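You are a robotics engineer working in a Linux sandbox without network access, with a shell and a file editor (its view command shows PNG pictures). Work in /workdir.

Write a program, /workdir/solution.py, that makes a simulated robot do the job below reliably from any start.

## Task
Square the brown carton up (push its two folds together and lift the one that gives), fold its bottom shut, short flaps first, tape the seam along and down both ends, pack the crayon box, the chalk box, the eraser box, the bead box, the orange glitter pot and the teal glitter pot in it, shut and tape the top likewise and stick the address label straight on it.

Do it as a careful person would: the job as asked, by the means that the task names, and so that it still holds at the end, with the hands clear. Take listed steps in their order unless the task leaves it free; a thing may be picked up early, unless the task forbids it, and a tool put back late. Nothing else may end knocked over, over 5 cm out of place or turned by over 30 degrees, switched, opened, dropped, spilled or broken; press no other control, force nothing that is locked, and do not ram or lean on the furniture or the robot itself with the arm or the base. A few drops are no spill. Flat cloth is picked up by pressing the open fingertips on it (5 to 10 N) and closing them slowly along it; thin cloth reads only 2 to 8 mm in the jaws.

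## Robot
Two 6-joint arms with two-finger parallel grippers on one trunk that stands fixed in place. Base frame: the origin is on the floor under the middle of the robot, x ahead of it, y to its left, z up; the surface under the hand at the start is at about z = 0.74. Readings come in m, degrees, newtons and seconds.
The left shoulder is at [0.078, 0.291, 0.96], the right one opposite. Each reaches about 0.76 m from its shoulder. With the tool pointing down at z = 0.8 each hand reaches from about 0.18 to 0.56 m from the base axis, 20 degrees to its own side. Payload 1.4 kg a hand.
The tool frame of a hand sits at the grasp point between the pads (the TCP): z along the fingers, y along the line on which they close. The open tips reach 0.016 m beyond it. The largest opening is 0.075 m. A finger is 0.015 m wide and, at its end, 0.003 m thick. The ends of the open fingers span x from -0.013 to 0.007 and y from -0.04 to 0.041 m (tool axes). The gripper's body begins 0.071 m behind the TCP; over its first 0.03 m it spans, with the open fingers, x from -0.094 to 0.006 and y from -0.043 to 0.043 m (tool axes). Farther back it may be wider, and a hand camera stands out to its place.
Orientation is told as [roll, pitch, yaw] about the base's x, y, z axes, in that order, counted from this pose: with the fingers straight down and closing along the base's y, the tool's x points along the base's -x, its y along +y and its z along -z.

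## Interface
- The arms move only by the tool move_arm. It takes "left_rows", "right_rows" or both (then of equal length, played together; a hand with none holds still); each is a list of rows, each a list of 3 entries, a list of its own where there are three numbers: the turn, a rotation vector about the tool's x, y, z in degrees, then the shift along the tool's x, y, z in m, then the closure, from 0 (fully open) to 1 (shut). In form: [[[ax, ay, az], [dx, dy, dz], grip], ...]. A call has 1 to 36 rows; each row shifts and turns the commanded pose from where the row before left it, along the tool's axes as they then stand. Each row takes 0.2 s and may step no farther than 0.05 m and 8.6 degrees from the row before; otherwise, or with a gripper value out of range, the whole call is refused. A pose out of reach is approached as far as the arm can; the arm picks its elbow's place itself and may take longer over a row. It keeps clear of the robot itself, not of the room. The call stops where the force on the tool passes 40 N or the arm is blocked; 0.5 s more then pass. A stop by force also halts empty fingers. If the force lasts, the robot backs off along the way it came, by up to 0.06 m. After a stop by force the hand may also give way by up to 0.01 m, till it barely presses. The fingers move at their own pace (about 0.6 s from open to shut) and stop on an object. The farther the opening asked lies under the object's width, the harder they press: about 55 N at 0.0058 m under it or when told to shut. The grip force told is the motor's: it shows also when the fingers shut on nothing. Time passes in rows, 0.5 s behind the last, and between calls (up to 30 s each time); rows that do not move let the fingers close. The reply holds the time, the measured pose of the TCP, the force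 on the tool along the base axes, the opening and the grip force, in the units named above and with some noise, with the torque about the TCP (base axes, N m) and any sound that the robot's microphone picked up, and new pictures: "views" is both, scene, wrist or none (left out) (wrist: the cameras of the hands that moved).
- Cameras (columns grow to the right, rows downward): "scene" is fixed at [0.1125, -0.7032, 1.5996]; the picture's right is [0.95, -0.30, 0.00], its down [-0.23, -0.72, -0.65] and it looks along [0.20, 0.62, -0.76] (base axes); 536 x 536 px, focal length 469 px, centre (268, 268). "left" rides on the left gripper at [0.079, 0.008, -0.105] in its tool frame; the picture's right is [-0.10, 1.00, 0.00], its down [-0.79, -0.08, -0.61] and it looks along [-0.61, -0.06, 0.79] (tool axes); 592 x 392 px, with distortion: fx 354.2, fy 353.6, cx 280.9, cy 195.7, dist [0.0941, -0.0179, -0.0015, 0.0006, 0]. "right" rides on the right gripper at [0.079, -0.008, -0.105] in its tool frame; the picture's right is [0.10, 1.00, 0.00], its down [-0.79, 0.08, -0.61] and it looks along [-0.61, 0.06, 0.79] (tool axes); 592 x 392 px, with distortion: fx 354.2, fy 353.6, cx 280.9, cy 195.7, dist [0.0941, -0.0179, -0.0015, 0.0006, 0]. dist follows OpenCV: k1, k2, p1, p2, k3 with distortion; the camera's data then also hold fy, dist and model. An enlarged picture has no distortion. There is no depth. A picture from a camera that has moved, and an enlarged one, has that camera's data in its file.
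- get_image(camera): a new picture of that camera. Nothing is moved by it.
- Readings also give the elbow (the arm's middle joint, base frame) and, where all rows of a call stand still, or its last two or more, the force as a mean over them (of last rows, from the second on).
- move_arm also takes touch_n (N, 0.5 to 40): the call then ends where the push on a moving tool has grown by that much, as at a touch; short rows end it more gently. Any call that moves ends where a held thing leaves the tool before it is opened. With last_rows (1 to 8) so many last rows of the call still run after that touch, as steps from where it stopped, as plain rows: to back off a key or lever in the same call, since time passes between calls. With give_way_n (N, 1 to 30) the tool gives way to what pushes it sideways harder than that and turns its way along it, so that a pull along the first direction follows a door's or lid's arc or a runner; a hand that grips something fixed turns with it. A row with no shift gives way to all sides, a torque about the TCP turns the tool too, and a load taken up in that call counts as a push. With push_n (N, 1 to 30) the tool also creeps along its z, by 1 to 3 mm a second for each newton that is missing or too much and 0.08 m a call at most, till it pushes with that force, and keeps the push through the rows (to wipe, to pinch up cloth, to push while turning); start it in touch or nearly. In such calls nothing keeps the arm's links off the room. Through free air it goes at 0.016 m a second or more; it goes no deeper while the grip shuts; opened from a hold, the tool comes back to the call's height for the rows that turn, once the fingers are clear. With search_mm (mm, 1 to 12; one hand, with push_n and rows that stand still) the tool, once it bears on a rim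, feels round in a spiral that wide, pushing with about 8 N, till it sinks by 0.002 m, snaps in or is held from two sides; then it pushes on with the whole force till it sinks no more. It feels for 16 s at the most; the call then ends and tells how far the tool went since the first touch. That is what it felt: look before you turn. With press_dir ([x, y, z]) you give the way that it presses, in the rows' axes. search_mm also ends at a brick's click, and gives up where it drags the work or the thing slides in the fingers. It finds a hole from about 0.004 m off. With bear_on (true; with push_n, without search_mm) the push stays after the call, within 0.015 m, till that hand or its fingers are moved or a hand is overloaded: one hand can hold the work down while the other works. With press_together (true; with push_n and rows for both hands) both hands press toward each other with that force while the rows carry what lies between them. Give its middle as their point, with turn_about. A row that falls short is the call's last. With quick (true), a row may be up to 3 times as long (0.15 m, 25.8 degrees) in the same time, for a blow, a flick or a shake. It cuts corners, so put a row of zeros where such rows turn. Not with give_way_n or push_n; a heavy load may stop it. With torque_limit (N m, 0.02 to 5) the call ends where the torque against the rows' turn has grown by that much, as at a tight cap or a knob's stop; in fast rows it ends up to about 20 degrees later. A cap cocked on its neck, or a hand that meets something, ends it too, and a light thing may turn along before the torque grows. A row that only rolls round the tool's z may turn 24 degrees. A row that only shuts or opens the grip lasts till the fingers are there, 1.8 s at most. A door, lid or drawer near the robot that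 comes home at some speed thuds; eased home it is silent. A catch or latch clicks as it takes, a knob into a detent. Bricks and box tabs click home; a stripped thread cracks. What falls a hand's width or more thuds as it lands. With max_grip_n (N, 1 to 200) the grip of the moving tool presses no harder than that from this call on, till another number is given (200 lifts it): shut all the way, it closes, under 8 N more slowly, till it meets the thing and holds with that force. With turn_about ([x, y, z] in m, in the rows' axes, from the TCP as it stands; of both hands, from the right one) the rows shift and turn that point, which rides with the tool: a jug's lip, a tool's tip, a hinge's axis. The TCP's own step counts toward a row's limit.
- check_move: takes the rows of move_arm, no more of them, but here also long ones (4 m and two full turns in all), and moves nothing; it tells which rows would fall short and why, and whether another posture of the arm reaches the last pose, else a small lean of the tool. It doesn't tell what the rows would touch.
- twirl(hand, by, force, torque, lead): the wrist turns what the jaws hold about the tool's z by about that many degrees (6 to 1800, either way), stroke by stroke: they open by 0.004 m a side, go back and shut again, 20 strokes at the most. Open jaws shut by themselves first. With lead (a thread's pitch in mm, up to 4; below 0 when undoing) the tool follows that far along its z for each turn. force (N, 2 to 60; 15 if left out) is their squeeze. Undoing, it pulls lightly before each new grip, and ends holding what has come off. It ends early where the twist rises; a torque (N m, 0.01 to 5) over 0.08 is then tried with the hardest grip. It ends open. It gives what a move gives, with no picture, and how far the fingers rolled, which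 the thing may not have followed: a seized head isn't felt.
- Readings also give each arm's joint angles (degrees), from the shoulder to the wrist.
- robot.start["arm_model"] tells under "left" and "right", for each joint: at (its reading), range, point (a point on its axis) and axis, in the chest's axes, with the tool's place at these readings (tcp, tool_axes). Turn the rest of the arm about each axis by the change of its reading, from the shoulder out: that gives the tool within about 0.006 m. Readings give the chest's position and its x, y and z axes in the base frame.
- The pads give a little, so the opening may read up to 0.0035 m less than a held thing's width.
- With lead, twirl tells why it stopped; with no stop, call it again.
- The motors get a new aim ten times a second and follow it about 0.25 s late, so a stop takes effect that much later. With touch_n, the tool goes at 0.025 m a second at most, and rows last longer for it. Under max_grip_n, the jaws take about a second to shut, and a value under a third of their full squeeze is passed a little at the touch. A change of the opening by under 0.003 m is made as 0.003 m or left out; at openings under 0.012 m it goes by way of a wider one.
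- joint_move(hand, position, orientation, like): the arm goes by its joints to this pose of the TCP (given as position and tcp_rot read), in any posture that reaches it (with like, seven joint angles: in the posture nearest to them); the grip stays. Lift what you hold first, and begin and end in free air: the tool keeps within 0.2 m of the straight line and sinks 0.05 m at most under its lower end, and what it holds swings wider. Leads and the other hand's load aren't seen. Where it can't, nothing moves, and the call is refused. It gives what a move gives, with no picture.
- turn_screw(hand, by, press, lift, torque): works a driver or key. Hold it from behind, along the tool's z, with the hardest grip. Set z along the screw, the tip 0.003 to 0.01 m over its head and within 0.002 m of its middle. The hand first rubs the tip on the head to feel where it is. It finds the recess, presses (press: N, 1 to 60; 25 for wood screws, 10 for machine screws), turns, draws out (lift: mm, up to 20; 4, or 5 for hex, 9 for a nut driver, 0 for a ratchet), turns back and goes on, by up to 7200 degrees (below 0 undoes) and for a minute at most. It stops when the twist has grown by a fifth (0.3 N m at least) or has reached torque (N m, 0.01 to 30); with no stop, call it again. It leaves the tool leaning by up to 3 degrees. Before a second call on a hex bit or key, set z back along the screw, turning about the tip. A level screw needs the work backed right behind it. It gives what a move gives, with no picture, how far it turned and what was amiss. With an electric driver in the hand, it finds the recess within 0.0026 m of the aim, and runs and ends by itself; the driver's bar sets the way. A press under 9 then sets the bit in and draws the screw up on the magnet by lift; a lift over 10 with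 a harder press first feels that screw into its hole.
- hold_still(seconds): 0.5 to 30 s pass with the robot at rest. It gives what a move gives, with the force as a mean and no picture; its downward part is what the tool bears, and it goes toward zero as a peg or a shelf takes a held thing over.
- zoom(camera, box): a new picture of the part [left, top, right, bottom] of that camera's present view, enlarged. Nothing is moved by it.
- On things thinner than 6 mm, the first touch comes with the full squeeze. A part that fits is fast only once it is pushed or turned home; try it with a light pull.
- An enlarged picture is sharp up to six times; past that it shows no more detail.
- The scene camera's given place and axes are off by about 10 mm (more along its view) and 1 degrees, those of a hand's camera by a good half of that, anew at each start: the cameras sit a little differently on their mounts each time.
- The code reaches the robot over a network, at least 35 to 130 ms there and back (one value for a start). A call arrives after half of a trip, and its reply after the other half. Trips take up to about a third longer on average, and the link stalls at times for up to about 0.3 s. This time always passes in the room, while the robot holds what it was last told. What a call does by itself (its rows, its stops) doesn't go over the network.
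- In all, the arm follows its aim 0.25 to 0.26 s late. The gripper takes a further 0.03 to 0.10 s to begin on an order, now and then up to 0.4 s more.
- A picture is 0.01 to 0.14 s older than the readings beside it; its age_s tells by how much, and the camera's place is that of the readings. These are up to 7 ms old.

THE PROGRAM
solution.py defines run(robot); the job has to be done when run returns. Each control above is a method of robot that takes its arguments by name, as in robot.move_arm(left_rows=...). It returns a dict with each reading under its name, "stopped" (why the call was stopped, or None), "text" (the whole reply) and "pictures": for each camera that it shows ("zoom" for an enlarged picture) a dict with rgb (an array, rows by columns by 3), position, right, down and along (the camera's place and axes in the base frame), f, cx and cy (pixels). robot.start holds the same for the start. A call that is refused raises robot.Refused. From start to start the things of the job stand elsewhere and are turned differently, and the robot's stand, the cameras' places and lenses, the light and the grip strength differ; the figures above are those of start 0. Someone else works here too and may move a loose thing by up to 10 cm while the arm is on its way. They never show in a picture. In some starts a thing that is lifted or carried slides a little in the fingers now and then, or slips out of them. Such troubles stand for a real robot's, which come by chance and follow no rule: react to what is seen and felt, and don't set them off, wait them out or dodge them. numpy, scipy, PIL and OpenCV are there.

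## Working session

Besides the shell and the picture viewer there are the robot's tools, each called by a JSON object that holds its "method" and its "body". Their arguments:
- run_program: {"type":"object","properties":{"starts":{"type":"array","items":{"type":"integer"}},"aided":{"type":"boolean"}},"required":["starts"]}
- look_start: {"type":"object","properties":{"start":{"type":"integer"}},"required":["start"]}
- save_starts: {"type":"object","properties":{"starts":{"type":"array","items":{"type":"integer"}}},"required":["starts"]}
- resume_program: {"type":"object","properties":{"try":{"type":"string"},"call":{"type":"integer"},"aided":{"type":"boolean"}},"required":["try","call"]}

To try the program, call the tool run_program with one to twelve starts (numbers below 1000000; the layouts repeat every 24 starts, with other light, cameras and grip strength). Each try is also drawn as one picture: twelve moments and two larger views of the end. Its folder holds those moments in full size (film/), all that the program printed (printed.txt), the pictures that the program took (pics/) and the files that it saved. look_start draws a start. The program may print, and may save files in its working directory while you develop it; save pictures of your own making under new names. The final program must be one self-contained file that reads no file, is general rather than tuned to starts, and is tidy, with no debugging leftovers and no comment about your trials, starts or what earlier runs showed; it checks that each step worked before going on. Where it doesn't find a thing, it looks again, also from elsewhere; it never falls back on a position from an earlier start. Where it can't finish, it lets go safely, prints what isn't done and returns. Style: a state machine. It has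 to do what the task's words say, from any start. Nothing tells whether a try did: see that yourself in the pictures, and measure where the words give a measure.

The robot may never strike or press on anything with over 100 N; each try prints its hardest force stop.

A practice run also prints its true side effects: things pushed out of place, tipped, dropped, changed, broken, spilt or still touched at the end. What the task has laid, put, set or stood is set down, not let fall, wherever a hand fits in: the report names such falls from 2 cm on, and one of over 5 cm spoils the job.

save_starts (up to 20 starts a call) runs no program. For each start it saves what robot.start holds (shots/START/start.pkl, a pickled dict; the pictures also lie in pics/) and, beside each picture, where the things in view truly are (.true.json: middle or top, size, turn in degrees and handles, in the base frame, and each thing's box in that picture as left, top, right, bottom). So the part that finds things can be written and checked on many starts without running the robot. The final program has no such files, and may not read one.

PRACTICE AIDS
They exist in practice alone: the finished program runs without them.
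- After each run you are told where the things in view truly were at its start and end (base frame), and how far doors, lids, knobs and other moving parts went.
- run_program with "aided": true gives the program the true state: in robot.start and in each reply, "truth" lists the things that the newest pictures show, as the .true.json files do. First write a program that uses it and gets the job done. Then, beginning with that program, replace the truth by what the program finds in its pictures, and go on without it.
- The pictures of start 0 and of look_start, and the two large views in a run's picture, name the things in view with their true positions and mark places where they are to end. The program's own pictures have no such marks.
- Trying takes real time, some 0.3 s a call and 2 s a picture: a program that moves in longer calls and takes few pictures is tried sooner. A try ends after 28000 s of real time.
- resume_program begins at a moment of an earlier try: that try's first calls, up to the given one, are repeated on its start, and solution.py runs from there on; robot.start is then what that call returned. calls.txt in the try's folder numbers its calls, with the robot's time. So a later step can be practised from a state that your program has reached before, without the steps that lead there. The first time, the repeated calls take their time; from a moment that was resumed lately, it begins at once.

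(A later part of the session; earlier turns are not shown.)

```bash
cd /workdir; cat dev/devlib.py; cat dev/b.sh dev/l.sh dev/y7.py dev/y1.py
```

```text
# ======== development harness
import base64, pickle, time, traceback, zlib, inspect
np.set_printoptions(precision=3, suppress=True, linewidth=220)
LOG = open('log.txt', 'w')
TROUBLES = []
def log(*a):
    if a and isinstance(a[0], str) and a[0] == 'TROUBLE':
        TROUBLES.append(a); arms('trouble'); snap('trouble', None if 'carton' in SPY.job.body.things else vec(.45, 0, .8), .35)
    print(*a, file=LOG, flush=True)
RESUME = None
class Spy:
    def __init__(self, robot, calls=0):
        self._r = robot; self.start = robot.start; self.Refused = robot.Refused; self.calls = calls; self.truth = {}; self.clock = robot.start.get('clock', 0); self.job = None; self.verbose = False; self.last = robot.start
        self.note(robot.start)
    def note(self, r):
        self.clock = r.get('clock', self.clock)
        for t in r.get('truth') or []:
            self.truth[t['name']] = dict(t, call=self.calls)
        if 'left_position' in r: self.last = r
    def __getattr__(self, name):
        f = getattr(self._r, name)
        def call(**k):
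            r = f(**k); self.calls += 1; self.note(r)
            extra = [l for l in r['text'].split('\n') if name not in ('zoom', 'get_image') and not l.startswith(('left_', 'right_', 'chest', 'clock', 'left joints allow', 'right joints allow', 'truth', 'stops so far'))]
            if r['stopped'] or extra: log('  #%d t%.0f %s !!' % (self.calls, self.clock, name), r['stopped'] or '', ' ; '.join(extra)[:300])
            return r
        return call
SPY = None
def arms(tag='', hands=HANDS):
    b = SPY.job.body
    log('#%d t%.0f %s' % (SPY.calls, SPY.clock, tag), ' | '.join('%s %s e%s r%s f%s w%.0f F%.0f L%s' % (h[0], ints(1000 * b.arms[h].tip), ints(1000 * (b.arms[h].tip - b.arms[h].aimed @ TIP)), ints(rotvec(b.arms[h].pose.R @ b.arms[h].aimed.R.T)), ints(b.arms[h].felt), 1000*b.arms[h].width, norm(SPY.last[h+'_wrist_force']), ints(10*b.arms[h].lead[1:4])) for h in hands))
def ints(v):
    return '(' + ','.join('%d' % round(x) for x in v) + ')'
def carton_truth():
    s = ''; T = SPY.truth
    for n, t in sorted(T.items(), key=lambda kv: kv[0].split()[::-1]):
        if n.startswith('brown carton') and 'now' in t and t['call'] >= SPY.calls - 1:
            w = n.split()[2:]; k = w[1][0]
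            if k == 'w' or abs(t['now']) > 4: s += ' %s%s:%.0f' % (dict(back='K', front='F', left='L', right='R')[w[0]], k, t['now'])
    b = T.get('brown carton inside')
    return s + (' in %s %s' % (ints(1000 * vec(*b['top'])), b.get('yaw')) if b and b['call'] >= SPY.calls - 1 else '')
def keep(c, tag='', parts=(), points=()):
    im = np.clip(c.rgb, 0, 255).astype(np.uint8)[..., ::-1].copy()
    for part in parts: cv2.polylines(im, [cv2.convexHull(np.rint(16 * np.clip(c.project(part), -2000, 3000)).astype(np.int32))], True, (255, 0, 255), 1, cv2.LINE_AA, 4)
    cv2.imwrite('s%04d_%s.jpg' % (SPY.calls, str(tag).replace(' ', '_')), im, [1, 88])
def dump(cam, tag, **more):
    d = dict(rgb=cv2.imencode('.jpg', np.clip(cam.rgb, 0, 255).astype(np.uint8), [1, 96])[1], p=cam.pose.p, R=cam.pose.R, f=cam.f, c=cam.c, dist=cam.dist, call=SPY.calls, truth=SPY.truth,
             q={h: (a.q, a.errors, a.width) for h, a in SPY.job.body.arms.items()}, **{k: pack(v) for k, v in more.items()})
    pickle.dump(d, open('d%04d_%s.pkl' % (SPY.calls, str(tag).replace(' ', '_')), 'wb'))
def true_place(name):
    t = SPY.truth.get({'gun': 'red tape gun', 'feeder': 'address label', 'card': 'leaflet'}.get(name, name))
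    if not t or 'yaw' not in t: return None, ''
    P = level(*t['centre'][:2], TABLE, t['yaw'] + (90 if name in ('feeder', 'card') else 0))
    return (P @ level(-.0965, 0, 0, 0) if name == 'card' else P), ('' if t['call'] >= SPY.calls - 2 else ' old') + (' tilt %s' % t['tilt'] if t.get('tilt', 0) > 5 and name != 'card' else '')
def seen(name, fit, cameras, guess=None, doubt=None):
    if name == 'flat':
        return log('   #%d flat' % SPY.calls, ints(1000 * fit.p[:2]), round(fit.yaw, 1))
    q = 'o%.2f c%.2f s%.2f' % fit[1:]; F = fit.found
    if name == 'carton':
        log('   #%d carton' % SPY.calls, *(() if F is None else (ints(1000 * F.pose.p), round(F.pose.yaw), 'th%.0f' % F.corner, ints(F.upper))), q, '|', carton_truth())
        for k, c in enumerate(cameras): keep(c, SPY.job.state + str(k), [] if F is None else panel_corners(F)); dump(c, SPY.job.state + str(k), guess=guess, doubt=doubt, found=F)
        return
    T, note = true_place(name); e = ''
    if T is not None and F is not None: e = 'err %s %d%s' % (ints(1000 * (F.p - T.p)[:2]), 0 if 'pot' in name else round(wrap(F.yaw - T.yaw, 180 if name in GOODS else 360)), note)
    log('   #%d %s' % (SPY.calls, name), *(() if F is None else (ints(1000 * F.p[:2]), round(F.yaw))), q, e)
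    if SPY.job.state not in ('survey', 'find_carton') or name == 'card':
        for k, c in enumerate(cameras):
            keep(c, '%s%d' % (name, k), [] if F is None else [p for l in layers_at(LOOKS[name], F) for p in l]); dump(c, '%s%d' % (name, k), found=F)
def snap(tag='', at=None, size=.26):
    job = SPY.job; C = job.body.things.get('carton')
    c = job.body.look(C.pose.p + .03 * Z if at is None else at, size); log('   #%d %s' % (SPY.calls, tag), carton_truth()); keep(c, tag); return c
SNAPS = False
def dbg(t):
    arms(t)
    if SNAPS: snap(t)
def fitlog(tag, guess, **doubt):
    c = SPY.job.body.look(guess.pose.p + .03 * Z, .26); f = locate_carton([c], guess, **{**dict(spread=.015, turn=8, shear=10, bend=(8, 15, 8, 8)), **doubt}); F = f.found
    log('   #%d %s' % (SPY.calls, tag), ints(1000 * F.pose.p), round(F.pose.yaw), 'th%.0f' % F.corner, ints(F.upper), 'o%.2f c%.2f s%.2f' % f[1:], '|', carton_truth()); keep(c, tag, panel_corners(F)); return F
def tape_views(job, C):
    body = job.body; dump(body.look(C.pose.p + .04 * Z, .15), 'tape_top', carton=C)
    for h, x in (('left', -1), ('right', 1)):
        c = body.view(h, C.pose @ vec(x * .11, 0, .02), .22, C.pose.R @ vec(x, 0, .5)); keep(c, 'tape_' + h); dump(c, 'tape_' + h, carton=C); body.park(h)
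def inside_view(job):
    C = job.carton
    for n in GOODS:
        t = SPY.truth.get(n)
        if t and PACK[n] not in job.todo and t['call'] >= SPY.calls - 1: log('      ', n, ints(1000 * C.pose.local(t['centre'])), round(wrap(t['yaw'] - C.pose.yaw, 180)), t.get('tilt'))
    if not set(PACK.values()) & set(job.todo):
        c = job.body.view('left', C.pose.p, .3); keep(c, 'inside'); dump(c, 'inside', carton=C)
def label_view(job, A, tag):
    F = A.label if tag == 'taken' else A.place
    c = job.body.look(F.p, .15); keep(c, 'label_' + tag); dump(c, 'label_' + tag, place=F, hold=A.hold); t = SPY.truth.get('address label')
    if t and t['call'] == SPY.calls: log('    label', tag, ints(1000 * F.local(vec(*t['centre']))), 'yaw %.1f' % wrap(t['yaw'] + 90 - F.yaw, 180), 'tilt', t['tilt'])
def pack(o):
    if isinstance(o, tuple) and hasattr(o, '_fields'): return ('__nt__', type(o).__name__, [pack(v) for v in o])
    if isinstance(o, dict): return {k: pack(v) for k, v in o.items()}
    if isinstance(o, list): return [pack(v) for v in o]
    if isinstance(o, tuple): return ('__t__', [pack(v) for v in o])
    if hasattr(o, '__dict__') and type(o).__name__ in globals(): return ('__o__', type(o).__name__, pack({k: v for k, v in o.__dict__.items() if k not in ('robot', 'left', 'right') and not (k == 'body' and type(o).__name__ != 'Job')}))
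    return o
def checkpoint():
    job = SPY.job; job.body.scene.rgb = np.zeros(job.body.scene.rgb.shape, np.uint8)
    open('ck_%04d_%s.pkl' % (SPY.calls, job.state), 'wb').write(zlib.compress(pickle.dumps((SPY.calls, pack(job), SPY.truth))))
    log('== %s #%d t%.0f wall %.0f' % (job.state, SPY.calls, SPY.clock, time.time() - T0))
def unpack_state(o):
    if isinstance(o, dict): return {k: unpack_state(v) for k, v in o.items()}
    if isinstance(o, list): return [unpack_state(v) for v in o]
    if isinstance(o, tuple):
        if o[0] == '__nt__': return globals()[o[1]](*unpack_state(o[2]))
        if o[0] == '__t__': return tuple(unpack_state(o[1]))
        x = object.__new__(globals()[o[1]]); x.__dict__.update(unpack_state(o[2])); return x
    return o
def begin(robot):
    global SPY, T0
    T0 = time.time()
    if RESUME:
        calls, packed, truth = pickle.loads(zlib.decompress(base64.b64decode(RESUME)))
        SPY = Spy(robot, calls); job = unpack_state(packed); body = job.eyes.body = job.body; body.robot = SPY; SPY.truth = {**truth, **SPY.truth}
        body.left, body.right = body.arms['left'], body.arms['right']; job.visits = Counter(job.visits)
        if 'left_position' in robot.start: body.read(robot.start)
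    else:
        SPY = Spy(robot); job = Job(SPY)
    SPY.job = job
    return job
def drive(job, until=(), troubles=2):
    n0 = len(TROUBLES)
    seq = Counter()
    while job.state and job.state not in until and len(TROUBLES) - n0 <= troubles:
        key = (job.state, len(job.todo)); seq[key] += 1
        if seq[key] > dict(make_room=9, place_flat=5).get(job.state, 4): print('loop', key); break
        checkpoint(); job.step()
    checkpoint()
def run(robot):
    job = begin(robot)
    try:
        experiment(job, job.body)
    except Exception:
        log(traceback.format_exc()); print('failed:', traceback.format_exc()[-120:])
    log('end #%d t%.0f wall %.0f' % (SPY.calls, SPY.clock, time.time() - T0), job.todo); print('state', job.state, 'todo', len(job.todo))
#!/bin/bash
# usage: dev/b.sh experiment.py [checkpoint.pkl] ; builds solution.py with the dev harness
cd /workdir; cat src/*.py > tmp/lib.py; cat src/*.py dev/devlib.py "$1" > solution.py
if [ -n "$2" ]; then echo "RESUME = '$(base64 -w0 $2)'" >> solution.py; echo "resume: $2"; fi
python3 -m py_compile solution.py
#!/bin/bash
# show log of newest run and montage of its snapshots: dev/l.sh cols scale [glob...]
cd /workdir; d=$(dev/last.sh); cd $d; echo $d; python3 /workdir/dev/short.py log.txt
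c=${1:-3}; s=${2:-0.7}; shift; shift
if [ $# -gt 0 ]; then f=$(for g in "$@"; do ls s*$g*.jpg; done); else f=$(ls s*.jpg); fi
rm -f /workdir/tmp/m.png; [ -n "$f" ] && python3 /workdir/dev/mont.py /workdir/tmp/m.png $c $s $f
def dbg(t):
    arms(t); b = SPY.job.body
    log('   gap %.0f' % (1000 * norm(b.left.tip - b.right.tip)))
    if t in (0, 15, 32, 54):
        snap(t, size=.2)
        for h in HANDS: keep(b.picture(h), '%s_%s' % (t, h))
    if t == 64: raise RuntimeError
def experiment(job, body):
    turn_over(body, job.carton)
def experiment(job, body):
    drive(job, troubles=1)
```

```bash
cd /workdir; cat runs/105_start14/log.txt | cut -c1-220; echo; grep -n "" runs/076_start14/log.txt | tail -30 | cut -c1-220
```

```text
  attitudes (17,21,15,19,14) (-15,-85,-50) (17,-94,-31)
  attitudes (21,21,21,21,21) (45,38,-81) (45,38,-81)
#295 t568 0 l (435,71,878) e(-3,0,-4) r(0,1,0) f(-3,-6,0) w0 F12 L(-14,9,-9) | r (343,-67,880) e(1,0,-1) r(0,0,0) f(7,9,-5) w0 F9 L(14,-16,-13)
   gap 165
   #296 0 
#299 t569 15 l (430,77,926) e(-1,2,-1) r(0,0,-1) f(-1,-6,-1) w0 F10 L(-14,9,-10) | r (340,-62,928) e(5,-1,1) r(0,-1,0) f(2,5,-1) w0 F7 L(-10,-16,10)
   gap 166
   #300 15 
#303 t571 32 l (420,83,964) e(-1,1,1) r(0,0,-1) f(-1,-6,-1) w0 F9 L(-14,9,-10) | r (329,-56,964) e(3,-1,2) r(0,-1,0) f(2,5,0) w0 F7 L(-10,-16,10)
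   gap 167
   #304 32 
#307 t573 54 l (402,82,995) e(-8,-8,1) r(-1,1,-2) f(-1,-1,1) w0 F6 L(-14,9,-10) | r (323,-38,1008) e(8,10,13) r(2,-3,0) f(0,1,2) w0 F3 L(-10,-16,10)
   gap 144
   #308 54 
#311 t574 54 l (392,79,997) e(-19,-11,2) r(-1,4,-3) f(1,0,3) w0 F6 L(-14,9,-10) | r (327,-34,1015) e(13,13,20) r(4,-4,0) f(0,1,1) w0 F3 L(-10,-16,10)
   gap 131
   #312 54 
#315 t576 64 l (401,70,971) e(-23,-10,0) r(-2,5,-3) f(2,-3,2) w0 F2 L(10,9,-10) | r (341,-39,992) e(13,18,21) r(5,-4,0) f(1,0,1) w0 F3 L(10,9,-10)
   gap 126
Traceback (most recent call last):
  File "solution.py", line 2983, in run
    experiment(job, job.body)
    ~~~~~~~~~~^^^^^^^^^^^^^^^
  File "solution.py", line 2995, in experiment
    turn_over(body, job.carton)
    ~~~~~~~~~^^^^^^^^^^^^^^^^^^
  File "solution.py", line 1779, in turn_over
    body.move(left[k], right[k], speed=.08); dbg(angles[k])
                                             ~~~^^^^^^^^^^^
  File "solution.py", line 2993, in dbg
    if t == 64: raise RuntimeError
                ^^^^^^^^^^^^^^^^^^
RuntimeError

end #315 t576 wall 34 ['pack the crayon box', 'pack the chalk box', 'pack the eraser box', 'pack the bead box', 'pack the orange glitter pot', 'pack the teal glitter pot', 'fold the top shut and tape it', 'stick the labe

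78:#326 t564 76 l (472,54,955) e(-11,-1,-2) r(0,2,-1) f(-1,-6,-1) w0 F7 L(10,-9,-10) | r (375,-75,951) e(-3,0,-6) r(0,1,0) f(2,2,4) w0 F10 L(10,-9,-10)
79:   #327 76  Kb:90 Fb:90 Lb:90 Kt:1 Lt:-1 Kw:90 Lw:90 in (449,-32,864) -56.0 F (368,-62,862) tilt 92
80:    tube (420,-4,860) yaw -56 axis (-73,67,-10) th 90 n8 res 1.1
81:#328 t566 88 l (509,26,943) e(-6,-3,9) r(-1,0,-1) f(-1,-6,-3) w0 F6 L(10,-9,-10) | r (408,-98,936) e(-3,3,3) r(1,0,0) f(4,4,1) w0 F10 L(10,-9,-10)
82:   #329 88  Kb:90 Fb:90 Lb:90 Kt:1 Lt:-1 Kw:90 Lw:90 in (473,-46,848) 140.0 F (391,-74,851) tilt 90
83:    tube (444,-18,851) yaw 139 axis (-72,69,6) th 90 n8 res 0.7
84:#330 t567 98 l (535,8,942) e(-7,0,12) r(-1,-1,-2) f(0,-8,-3) w0 F7 L(10,9,-10) | r (439,-119,935) e(1,4,5) r(1,-1,0) f(1,2,1) w0 F10 L(10,-9,10)
85:   #331 98  Kb:90 Fb:90 Lb:90 Kt:1 Lt:-1 Kw:90 Lw:90 in (491,-57,846) 139.0 F (411,-88,855) tilt 90
86:    tube (462,-30,855) yaw 139 axis (-73,65,21) th 90 n8 res 1.0
87:#332 t569 108 l (565,-15,937) e(-3,-1,10) r(-1,-1,-2) f(0,-8,-2) w0 F7 L(10,9,-10) | r (469,-142,928) e(5,1,0) r(0,-1,0) f(0,2,3) w0 F10 L(10,-9,10)
88:   #333 108  Kb:90 Fb:90 Lb:90 Kt:1 Lt:-1 Kw:90 Lw:90 in (508,-69,840) 138.0 F (429,-101,856) tilt 90
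89:    tube (481,-44,856) yaw 138 axis (-68,62,39) th 90 n8 res 0.8
90:#334 t570 120 l (587,-36,927) e(-7,-2,10) r(-1,1,-2) f(2,-9,-2) w0 F7 L(10,-1,-10) | r (490,-163,915) e(1,0,-1) r(0,0,0) f(1,3,2) w0 F10 L(10,-9,10)
91:   #335 120  Kb:90 Fb:90 Lb:90 Kt:2 Lt:-1 Kw:90 Lw:90 in (518,-80,832) 139.0 F (442,-116,854) tilt 90
92:    tube (493,-58,854) yaw 139 axis (-63,55,55) th 90 n8 res 0.8
93:#336 t572 140 l (591,-37,899) e(-2,-4,18) r(-2,-1,-2) f(0,-8,-5) w0 F8 L(10,-9,10) | r (493,-163,888) e(5,1,7) r(0,-1,0) f(4,4,0) w0 F5 L(10,9,-10)
94:   #337 140  Kb:90 Fb:90 Lb:90 Kt:2 Lt:-1 Kw:90 Lw:90 in (505,-69,815) 141.0 F (436,-111,845) tilt 90
95:    tube (484,-51,845) yaw 141 axis (-52,43,74) th 90 n8 res 0.7
96:#338 t573 160 l (588,-38,838) e(-5,-5,10) r(-2,0,-2) f(0,-7,-5) w0 F9 L(10,-9,10) | r (490,-163,830) e(1,0,2) r(0,0,0) f(4,5,0) w0 F6 L(10,9,-10)
97:   #339 160  Kb:90 Fb:90 Lb:90 Kt:2 Lt:-1 Kw:90 Lw:90 in (483,-56,782) 142.0 F (425,-108,819) tilt 90
98:    tube (473,-47,820) yaw 142 axis (-27,21,94) th 90 n8 res 1.0
99:#340 t575 180 l (590,-38,775) e(-3,-5,9) r(-2,0,-2) f(0,-8,-5) w0 F10 L(10,-9,10) | r (492,-162,769) e(4,1,2) r(0,0,0) f(4,5,0) w0 F5 L(10,9,-10)
100:   #341 180  Kb:90 Fb:90 Lb:90 Kt:2 Ft:1 Kw:90 Lw:90 in (473,-48,748) 143.0 F (427,-109,787) tilt 90
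101:    tube (473,-48,788) yaw 143 axis (0,0,100) th 90 n8 res 1.1
102:#342 t577 free l (614,-16,775) e(5,-2,9) r(0,-1,0) f(-2,2,1) w0 F9 L(10,-9,10) | r (472,-182,759) e(-1,0,-7) r(0,1,0) f(-1,-2,4) w0 F5 L(-10,9,-10)
103:   #343 free  Kb:90 Fb:90 Lb:90 Kt:1 Ft:1 Kw:90 Lw:90 in (474,-48,748) 143.0 F (427,-109,787) tilt 90
104:    tube (474,-48,788) yaw 143 axis (0,0,100) th 90 n8 res 1.2
105:   #346 upright  in (474,-48,748) 143.0 F (427,-109,787) tilt 90
106:== upright #346 t588 wall 228
107:end #346 t588 wall 228
```

```bash
cd /workdir; cat src/g1_square.py src/g2_flaps.py
```

```text
# ---------------------------------------------------------------- sliding, squaring and standing up

FLAT = block(BASE, (-.18, -.1215, 0), (.18, .1215, .013))
FLAT_CLAMPS = [(vec(-.184, 0, .003), vec(.184, 0, .003))] + [
    (vec(x, .125, .003), vec(x, -.125, .003)) for x in (-.12, -.065, 0, .065, .12)]
CARTON_CLAMPS = [(vec(-LONG / 2 - .006, 0, 0), vec(LONG / 2 + .006, 0, 0))] + [
    (vec(x, SHORT / 2 + .006, 0), vec(x, -SHORT / 2 - .006, 0)) for x in (-.06, 0, .06)]


def sliding_way(start, goal, shape, card):
    """Frames from one place to another, bent away from the card. `shape` is the thing's block in its frame."""
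    way = [start]
    steps = int(max(norm(goal.p - start.p) / .02, abs(wrap(goal.yaw - start.yaw)) / 8)) + 1
    for step in range(steps):
        way.append(start.toward(goal, (step + 1) / steps))
        while gap(moved(shape, way[-1]), [card]) < .012:
            way[-1] = way[-1].shifted(-.003 * X)
    return way


def slide(body, way, shape, clamps, press):
    """Clamp a thing between a fingertip of each hand and slide it through frames, as far as the arms allow.

    `press` is the force toward the other finger (x) and upward (z). Returns how many frames it has come by."""
    touched = [[TABLE_TOP, moved(shape, frame)] for frame in way]
    plans = []
    for clamp in clamps + [clamp[::-1] for clamp in clamps]:
        spots = np.array([frame @ np.array(clamp) for frame in way])
        apart = (spots[:, 0] - spots[:, 1])[:, 1] > -.03
        if apart[:2].all():
            rooms = [body.rooms(hand, spots[:, k], body.surroundings, touched) for k, hand in enumerate(HANDS)]
            least = np.minimum.accumulate(np.where(apart, np.min([room.max(1) for room in rooms], 0), -9))
            count = int((least > 6).sum())
            plans.append((count + .01 * least[count - 1], count, spots, rooms))
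    for _, count, spots, rooms in sorted(plans, key=lambda plan: -plan[0]):
        if count < 2:
            break
        inward = unit((spots[:count, ::-1] - spots[:count]) * vec(1, 1, 0))
        poses = [[tip_at(*both) for both in zip(spots[:, k], smoothest(rooms[k][:count], -25 * inward[:, k] @ ATTITUDES[:, :, 2].T))]
                 for k in range(2)]
        gaps = [body.clearance("left", body.left.angles(left)[None], [], body.right.angles(right), 0)[0]
                for left, right in zip(*poses)]
        count = int((np.minimum.accumulate(gaps) > .003).sum())
        if count < 2:
            continue
        log("  slide", count, "of", len(way), ints(1000 * way[0].local(spots[0, 0])), ints(1000 * np.array(gaps)))
        for k, hand in enumerate(HANDS):
            body.approach(hand, poses[k][0].shifted(.02 * Z - .016 * inward[0, k]), 1, 0)
        body.move(*([poses[k][0].shifted(-.016 * inward[0, k]), poses[k][0]] for k in range(2)), speed=.04)
        body.move(*([(pose, press[0] * toward + press[2] * Z) for pose, toward in zip(poses[k][:count], inward[:, k])]
                    for k in range(2)), speed=.06, spin=20)
        last = [poses[k][count - 1].shifted(-.016 * inward[count - 1, k]) for k in range(2)]
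        body.move(*([FREE, pose, pose.shifted(.02 * Z)] for pose in last), speed=.06)
        return count
    return 0


class Squaring:
    """The left fingertip backs the fold that stays; the right one pushes the other fold, lifts it and leads
    it over the top, well beyond square, because the board springs back.

    The layers part only if both folds are pushed just between them. So each hand slides in on the table,
    leaning so far, and with its jaws so wide, that the leading edge of a fingertip is at that height."""

    OPENING = ((35, 10), (45, 6), (60, 4), (75, 3), (90, 2), (105, 2))
    PITCHES = (-20, -10, 0, 10, 20, 30)

    def __init__(self, body, flat):
        self.body, self.flat, self.pitch, self.room = body, flat, {}, 99.0
        for hand, keys in (("left", lambda: [self.above("left"), self.backing(15), self.backing(105), *self.retreat("left")]),
                           ("right", lambda: [self.above("right"), self.finger("right", .2, .003, 30),
                                              *map(self.leading, (45, 90, 134)), *self.retreat("right")])):
            ways = []
            for self.pitch[hand] in self.PITCHES:
                ways.append(keys())
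            rooms = body.easiest(hand, ways, [body.things["card"], body.things["feeder"]], width=0)
            best = np.argmin(crowding(rooms[:, None], 14) + np.abs(self.PITCHES))
            self.pitch[hand], self.room = self.PITCHES[best], min(self.room, rooms[best])

    def finger(self, hand, x, z, lean):
        R, pitch = rot(Z, 90) @ rot(X, lean) @ DOWN, self.pitch[hand]
        return self.flat @ tip_at(vec(x, 0, z) - .007 * abs(sin(pitch)) * R[:, 2], R @ rot(Y, pitch))

    def above(self, hand, height=.05):
        return self.finger(hand, -.197, height, -35) if hand == "left" else self.finger(hand, .203, height, 30)

    @staticmethod
    def fold(corner):
        """Where the fold that stays is: it is pushed along, to keep the other in reach."""
        return -.18 + .065 * min(corner - 15, 75) / 75

    def backing(self, corner):
        return self.finger("left", self.fold(corner) - .004, .003, -35 - 10 * (corner - 15) / 90)

    def leading(self, corner):
        return self.finger("right", self.fold(corner) + LONG + SHORT * cos(corner) + .002 * sin(corner),
                           .002 + SHORT * sin(corner), np.interp(corner, [0, 90, 135], [30, 40, 35]))

    def retreat(self, hand):
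        if hand == "left":
            return [self.finger("left", self.fold(90) - x, z, lean) for x, z, lean in ((.034, .02, -45), (.074, .06, -35), (.12, .1, -25))]
        return [self.leading(134).shifted(self.flat.R @ vec(x, 0, z)) for x, z in ((.01, .03), (.06, .075), (.16, .09))]

    def lying(self, corner):
        middle = vec(self.fold(90) + LONG / 2 + SHORT / 2 * cos(corner), 0, SKIN + SHORT / 2 * sin(corner))
        return Carton(self.flat @ Pose(middle, rot(X, 90)), corner, OPEN, OPEN)

    def reach(self, width):
        self.body.travel("left", self.above("left"), 1)
        self.body.travel("right", self.above("right"), closure(width))

    def pop(self, force):
        """Push the folds together and lift one; tell whether it gave, and else lay it down again."""
        body, along = self.body, self.flat.R[:, 0]
        left, right = (lambda *key, hand=hand: self.finger(hand, *key) for hand in HANDS)
        body.move(self.above("left", .015), self.above("right", .017))
        body.settle("left", "right")
        body.move([(self.above("left", .001), -2 * Z), left(-.184, .001, -35), *[force * along - 2 * Z] * 2],
                  [(self.above("right", .003), -3 * Z), right(.188, .003, 30), *[-force * along - 3 * Z] * 2], speed=.04)
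        flat_span = norm(body.left.tip - body.right.tip); arms("pressed %.1f" % (1000 * flat_span))
        body.move(right=[(right(.186, .03, 30), -force * along), right(.178, .062, 30)], speed=.035); arms("lifted %.1f" % (1000 * norm(body.left.tip - body.right.tip)))
        if norm(body.left.tip - body.right.tip) < flat_span - .003:
            return True
        body.move([3 * along, (self.above("left", .015), FREE)],
                  [(right(.188, .008, 30), -3 * along), (self.above("right", .017), FREE)], speed=.05)
        return False

    def open(self):
        body, along = self.body, self.flat.R[:, 0]
        body.move([(self.backing(corner), force * along) for corner, force in self.OPENING],
                  [(self.leading(corner), 1, -force * along - 3 * Z * (corner > 70)) for corner, force in self.OPENING],
                  speed=.07); dbg("at 105")
        body.move([(pose, FREE) for pose in self.retreat("left")], -3.5 * Z)
        body.move(right=[self.leading(corner) for corner in (115, 125, 134)], speed=.08); dbg("at 134")
        body.move(right=[(pose, FREE) for pose in self.retreat("right")], speed=.1)


class StandingUp:
    """The left hand pinches the bottom flap that lies on top, lifts the tube by it and stands it on its other end."""

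    PARTS = (.15, .25, .35, .42, .5, .6, .7, .8, .9, 1)

    def __init__(self, body, lying, upright):
        self.body, self.start, self.end = body, lying.hinge(LEFT), upright.hinge(LEFT)
        self.turn, self.axis = wrap(upright.pose.yaw - lying.pose.yaw), lying.pose.R[:, 0]
        options = [(bend, lean, side, skew) for bend in (15, 25, 35, 45) for lean in (-15, 0, 15) for side in (1, -1)
                   for skew in range(-45, 46, 15)]
        rooms = body.easiest("left", [[self.before(option)] + [self.pose(part, option) for part in (0, .35, .6, .9, 1)]
                                      for option in options], body.surroundings, width=.02)
        best = np.argmin(crowding(rooms[:, None], 12) + [1.5 * bend - .6 * lean for bend, lean, *_ in options])
        self.option, self.room = options[best], rooms[best]

    def pose(self, part, option):
        bend, lean, side, skew = option
        R = rot(Z, self.turn * np.interp(part, [.3, .9], [0, 1])) @ rot(self.axis, -np.interp(part, [0, .7, 1], [0, 85, 90]))
        p = self.start.p + np.interp(part, [.15, .9], [0, 1]) * (self.end.p - self.start.p)
        p[2] = np.interp(part, [0, .15, .35, .5, .7, .9, 1], [self.start.p[2], .95, .985, .985, .955, .93, self.end.p[2]])
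        flap = Pose(p, R @ self.start.R @ rot(Y, -np.interp(part, [0, .3, 1], [bend, 10, lean])))
        return flap @ Pose(vec(0, .02, .048), axes(sin(skew) * Y - cos(skew) * Z, y=side * X))

    def before(self, option):
        return self.pose(0, option).shifted(.06 * self.start.R[:, 2] - .008 * Z)

    def reach(self):
        self.body.approach("left", self.before(self.option), 0, 0)

    def pinch(self):
        on = self.pose(0, self.option)
        self.body.move(left=[on.shifted(-.005 * Z), on, 1, 1, 1, 1], speed=.06)
        return .001 < self.body.left.width < .008

    def lift(self):
        body = self.body
        body.move(left=[self.pose(part, self.option) for part in self.PARTS], speed=.1, spin=30)
        body.settle("left", tries=1)
        body.move(left=[closure(.04)] * 3)
        body.move(left=body.left.aimed.shifted(.06 * Z), speed=.08)


# ---------------------------------------------------------------- folding flaps
#
# The empty carton is so light that a push from the side tips or drags it. So a flap is either pinched
# and turned, or pressed from above with the slanted edge of the shut fingers (the claw).

Key = namedtuple("Key", "angle lean width radius centred", defaults=(False,))
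TOE, BALL, ARCH, HEEL = vec((-.0105, 0, .016), (-.025, 0, -.012), (-.064, 0, -.043), (-.091, 0, -.052))
SPAN = (.07, -62, 1)
STANCES = [(y / 1000, skew, swing) for y in range(-20, 21, 5) for skew in range(0, 25, 3) for swing in range(-15, 11, 5)]


def astride(carton, side, hold, key):
    """The tool pose whose outer fingertip lies on a flap at the key's angle, or whose jaws are centred on it.

    A hold is the place along the hinge, the hand's skew along the hinge and which way round it is."""
    along, skew, flip = hold
    R = carton.flap_frame(side, 1, key.lean).R
    point = carton.flap_frame(side, 1, key.angle) @ vec(-SKIN, along, key.radius)
    return tip_at(point + R[:, 0] * (SKIN if key.centred else max(key.width / 2, SKIN)),
                  R @ axes(vec(0, sin(skew), -cos(skew)), y=flip * X))


def holds(low, high):
    return [(along / 100, skew, flip) for along in range(low, high + 1) for skew in range(-64, 65, 4) for flip in (1, -1)]


def clear_of(angle, width=.045):
    return Key(angle, angle, width, .09, True)


def pinch_keys(start, *angles, radius=.045):
    return [clear_of(start), Key(start, start, .045, radius, True)] + [Key(a, a, 0, radius) for a in angles]


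def best_hold(body, hand, side, keys, cartons, options, partners=(None,)):
    """The hold with the most room for all keys, and its poses. The last carton and partner go on to the end."""
    cartons, partners = (list(given) + [given[-1]] * len(keys) for given in (cartons, partners))
    rooms = np.transpose([body.ease(hand, stack([astride(carton, side, hold, key) for hold in options]),
                                    [TABLE_TOP] + carton.flaps_up(side), width=key.width, partner=partner)
                          for key, carton, partner in zip(keys, cartons, partners)])
    best = np.argmin(crowding(rooms) + [.2 * abs(skew) + 200 * abs(along) for along, skew, _ in options])
    log("  hold", hand, "NFRL"[side], options[best], ints(rooms[best]))
    return options[best], [astride(carton, side, options[best], key) for key, carton in zip(keys, cartons)]


def claw(carton, side, stance, angle, radius, part, tilt):
    """The tool pose that lays a part of the claw on a short flap, the toe toward the near end."""
    y, skew, swing = stance
    point = carton.flap_frame(side, 1, angle) @ vec(-SKIN, 0, radius) + y * carton.pose.R[:, 1]
    skew = skew + 170 * max(point[2] - carton.hinge(side).p[2], 0) + .25 * (40 - tilt)
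    R = carton.pose.R @ rot(Z, swing) @ rot(X, skew) @ pointing(180, tilt, 180)
    return Pose(point - R @ part, R)


def far_keys(start, *ends):
    return ([(start, FLAP + .02, ARCH, 40)] + [(a, FLAP, ARCH, 40) for a in np.linspace(start, max(68, start + 6), 4)]
            + [(angle, radius, HEEL, 40) for angle, radius in ends])


def near_keys(start):
    return ([(start, FLAP + .02, BALL, 30)] + [(a, FLAP, BALL, 30) for a in np.linspace(start, max(45, start + 6), 4)]
            + [(max(62, start + 12), .047, TOE, 30), (80, .047, TOE, 26), (92, .047, TOE, 22)])


def best_stance(body, carton, side, keys, obstacles, liking=lambda stance: 0, partner=None):
    ways = [[claw(carton, side, stance, *key) for key in keys] for stance in STANCES]
    rooms = body.ease("right", stack([pose for way in ways for pose in way]), obstacles, width=0, partner=partner)
    rooms = rooms.reshape(len(ways), -1)
    best = np.argmin(crowding(rooms) + [liking(o) + .5 * o[1] + .3 * abs(o[2]) for o in STANCES])
    log("  stance", "NF"[side], STANCES[best], ints(rooms[best]))
    return STANCES[best], ways[best]


def press_flap(body, carton, side, keys, way):
    """Lead the claw from above a short flap down onto it, mostly downward so that the table holds the carton."""
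    def force(angle):
        lean = np.clip(90 - angle, 0, 15)
        return min(3 / sin(max(angle, 0) + lean), 7) * (sin(lean) * carton.hinge(side).R[:, 0] - cos(lean) * Z)

    body.right.presses_at = BALL if side == NEAR else ARCH
    body.approach("right", way[0], 1, 0)
    body.move(right=way[1], speed=.06)
    body.bear("right", [(pose, force(key[0])) for pose, key in zip(way[2:], keys[2:])])


def lean_far_flap(body, carton, shapes=()):
    """Pinch the far flap and lean it in.

    With shapes, the left hand pinches the left flap, both hands first lead the tube through these, and the left holds on."""
    count, cartons = len(shapes), [carton, carton, *shapes]
    keys = pinch_keys(carton.upper[FAR], *[0] * count, 25, 55) + [Key(28, 28, .045, .045, True), clear_of(28)]
    _, right = best_hold(body, "right", FAR, keys, cartons, holds(-4, 4))
    body.approach("right", right[0], closure(.045), 0)
    body.move(right=[right[1], 1, 1, 1, 1], speed=.08)
    if shapes:
        partners = body.right.angles(stack([right[1], *right[1:]]))
        keys = pinch_keys(carton.upper[LEFT], *[0] * (count + 4), radius=.057)
        _, left = best_hold(body, "left", LEFT, keys, cartons, holds(-9, -5), partners)
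        body.approach("left", left[0], closure(.045), 0)
        body.move(left=[left[1], 1, 1, 1, 1], speed=.08); dbg("both")
        body.move(left[2:2 + count], right[2:2 + count], speed=.06, spin=20); dbg("squared")
    body.move(right=[(right[-4], -1.5 * Z), right[-3], (right[-2], FREE)] + [closure(.045)] * 3 + [right[-1]], speed=.08, spin=30)


def truing_shapes(carton, goal):
    """The tube on its way to the goal: sheared beyond square, the more the more it has sprung back, and then square."""
    beyond = np.clip(90 + 1.5 * (90 - carton.corner), 60, 128)
    return [goal._replace(pose=goal.pose.turned(rot(Z, .7 * (90 - corner)), goal.pose.p), corner=corner)
            for corner in (90, (90 + beyond) / 2, beyond, (90 + beyond) / 2, 90)]


def crease_far_flap(body, carton):
    """Bend the far flap so far in that it stays between the long ones and keeps the tube square."""
    keys = far_keys(carton.upper[FAR], (90, .05), (108, .05))
    stance, way = best_stance(body, carton, FAR, keys, carton.flaps_up(FAR), partner=body.left.q)
    press_flap(body, carton, FAR, keys, way)
    body.move(right=[(claw(carton, FAR, stance, 75, .05, HEEL, 40), FREE), way[2], way[0]], speed=.1)


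def spanning(carton, start):
    """Poses and forces of open jaws that press the right flap down from this angle and end on both long flaps."""
    keys = (start - 10, .06, 0), (start + 8, .06, 2), (start / 2 + 45, .058, 4), (78, .054, 4), (90, .05, 4)
    return [(astride(carton, RIGHT, SPAN, Key(angle, 0, .07, radius)), force * carton.flap_frame(RIGHT, 1, angle).R[:, 0])
            for angle, radius, force in keys]


def hold_shut(body, eyes, carton):
    """Press the right flap down and hold both long flaps with the left hand's open jaws."""
    for _ in range(3):
        body.approach("left", spanning(carton, 30)[0][0].shifted(.04 * Z), closure(.07), 0)
        carton = eyes.glance(carton, "left", bend=(0, 0, 10, 0))
        way = spanning(carton, np.clip(carton.upper[RIGHT], 20, 45))
        body.move(left=[*way, -14 * Z], speed=.06); dbg("both")
        lag = body.left.tip - way[-1][0] @ TIP
        if norm(lag) < .02 and lag[2] < .011:
            body.things["carton"] = carton._replace(upper=SHUT)
            return body.things["carton"]
        body.move(left=[(pose, FREE) for pose, _ in way[::-2]] + [way[0][0].shifted(.04 * Z)], speed=.1)
    raise Trouble("the last flap does not go down")


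class Folding:
    """The plan for shutting the upper flaps, and its steps."""

    def __init__(self, body, carton):
        self.carton = carton
        self.shorts_down = carton.folded([NEAR, FAR], 90)
        self.one_down = self.shorts_down.folded([LEFT], 90)
        longs = [carton.flap(LEFT), carton.flap(RIGHT)]
        self.foot_keys = far_keys(min(carton.upper[FAR], 56), (90, .046), (96, .045), (97, .052))
        stance, self.foot = best_stance(body, carton, FAR, self.foot_keys, longs, lambda o: 4000 * o[0] - 2 * o[2])
        self.lift = [claw(carton, FAR, stance, *key, 40)
                     for key in ((80, .05, HEEL), (45, FLAP, ARCH), (25, FLAP + .035, ARCH))]
        self.toe_keys = near_keys(min(carton.upper[NEAR], 50))
        _, self.toe = best_stance(body, carton, NEAR, self.toe_keys, longs, lambda o: 4000 * o[0])
        q = body.right.angles(stack([self.toe[-1], self.foot[-1], self.lift[-1]]))

        start = min(carton.upper[LEFT], 52)
        keys = pinch_keys(start, *np.maximum((15, 33, 52, 69), start)) + [clear_of(69, .02)]
        hold, self.turn = best_hold(body, "left", LEFT, keys, [self.shorts_down], holds(-9, -7), q[[0, 1, 1, 1, 2]])
        self.fork = [astride(carton, LEFT, (along,) + hold[1:], Key(0, 0, .035, radius, True))
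                     for along, radius in ((-.078, .05), (-.07, .012), (-.068, -.006))]

        start = min(carton.upper[RIGHT], 45)
        keys = pinch_keys(start, *np.maximum((20, 45, 68), start)) + [Key(38, 38, .03, .045, True), clear_of(38)]
        _, self.lean = best_hold(body, "left", RIGHT, keys, [self.one_down], [(.08, skew, 1) for skew in (-64, -60, -56)])
        span = [pose for pose, _ in spanning(carton, 30)]
        partners = body.left.angles(stack([*self.turn[5:], *self.lean[::2], span[0], span[-1]]))
        pin = [carton.on_flap(LEFT, angle, radius, .06) for angle, radius in ((69, .052), (90, .048))]
        R = body.attitude("right", [pin[0] + .03 * Z, *pin], [carton.flap(RIGHT), carton.flap(RIGHT, 1, 45)],
                          [[carton.flap(LEFT, 1, angle)] for angle in (60, 64, 90)], partners)
        self.pin = [tip_at(point, R) for point in pin]

    def short_flaps(self, body):
        """The right claw folds the near flap, a left finger takes it over, and the claw then stands on both."""
        press_flap(body, self.carton, NEAR, self.toe_keys, self.toe); dbg("near")
        body.things["carton"] = self.carton.folded([NEAR], 90)
        body.approach("left", self.turn[0], closure(.035), 0)
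        body.move([self.fork[0], (self.fork[1], -1 * Z), (self.fork[2], -5 * Z)], speed=.06)
        body.move(right=[(self.toe[-2].shifted(.015 * Z), FREE), self.toe[3]], speed=.1)
        press_flap(body, self.carton, FAR, self.foot_keys[:-1], self.foot[:-1]); dbg("toe")
        body.right.presses_at = (TOE + HEEL) / 2
        body.move((self.turn[1], FREE), (self.foot[-1], -5 * Z), speed=.08); dbg("foot")

    def left_flap(self, body):
        """The left hand turns the left flap over the short ones, and a right fingertip pins it."""
        footed = body.right.force.any()
        if not footed:
            body.approach("left", self.turn[0], closure(.035), 0)
        body.move(left=[self.turn[1], 1, 1, 1, 1, self.turn[2], (self.turn[3], -2 * Z)], speed=.05, spin=25)
        if not body.left.pinching:
            raise Trouble("the left flap is not between the jaws")
        if footed:
            body.move(right=[(pose, FREE) for pose in self.lift], speed=.08, spin=25)
        body.bear("left", [(pose, -3 * Z) for pose in self.turn[4:6]]); dbg("68")
        body.things["carton"] = self.shorts_down.folded([LEFT], 69)
        body.right.presses_at = TIP
        body.approach("right", self.pin[0].shifted(.03 * Z), 1, 0); arms("above")
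        body.move(right=(self.pin[0], -5 * Z), speed=.06); dbg("on")
        body.move(left=[(closure(.02), FREE)] * 2 + [self.turn[6], drawn_back(self.turn[6], .02)], speed=.08); dbg("out")
        body.move(right=(self.pin[1], -6 * Z), speed=.04); arms("flat")
        body.move(right=-12 * Z); dbg("pinned")
        body.things["carton"] = self.one_down
        if (body.right.tip - self.pin[1] @ TIP)[2] > .011:
            raise Trouble("the left flap does not go down")

    def right_flap(self, body, eyes):
        """The left hand leans the right flap in, presses it down and holds both long flaps with its open jaws."""
        body.approach("left", self.lean[0].shifted(.015 * Z), closure(.045), 0)
        carton = eyes.glance(self.one_down, "left", bend=(0, 0, 5, 0))
        lean = [carton.pose @ self.carton.pose.inverse() @ pose for pose in self.lean]
        body.move(left=[*lean[:2], 1, 1, 1, 1, *lean[2:6], *[closure(.045)] * 3, lean[6]], speed=.08, spin=30); dbg("leaned")
        carton = body.things["carton"] = carton.folded([RIGHT], 32)
        carton = hold_shut(body, eyes, carton)
        body.move(right=[FREE, body.right.aimed.shifted(.04 * Z)], speed=.1)
        return carton
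```

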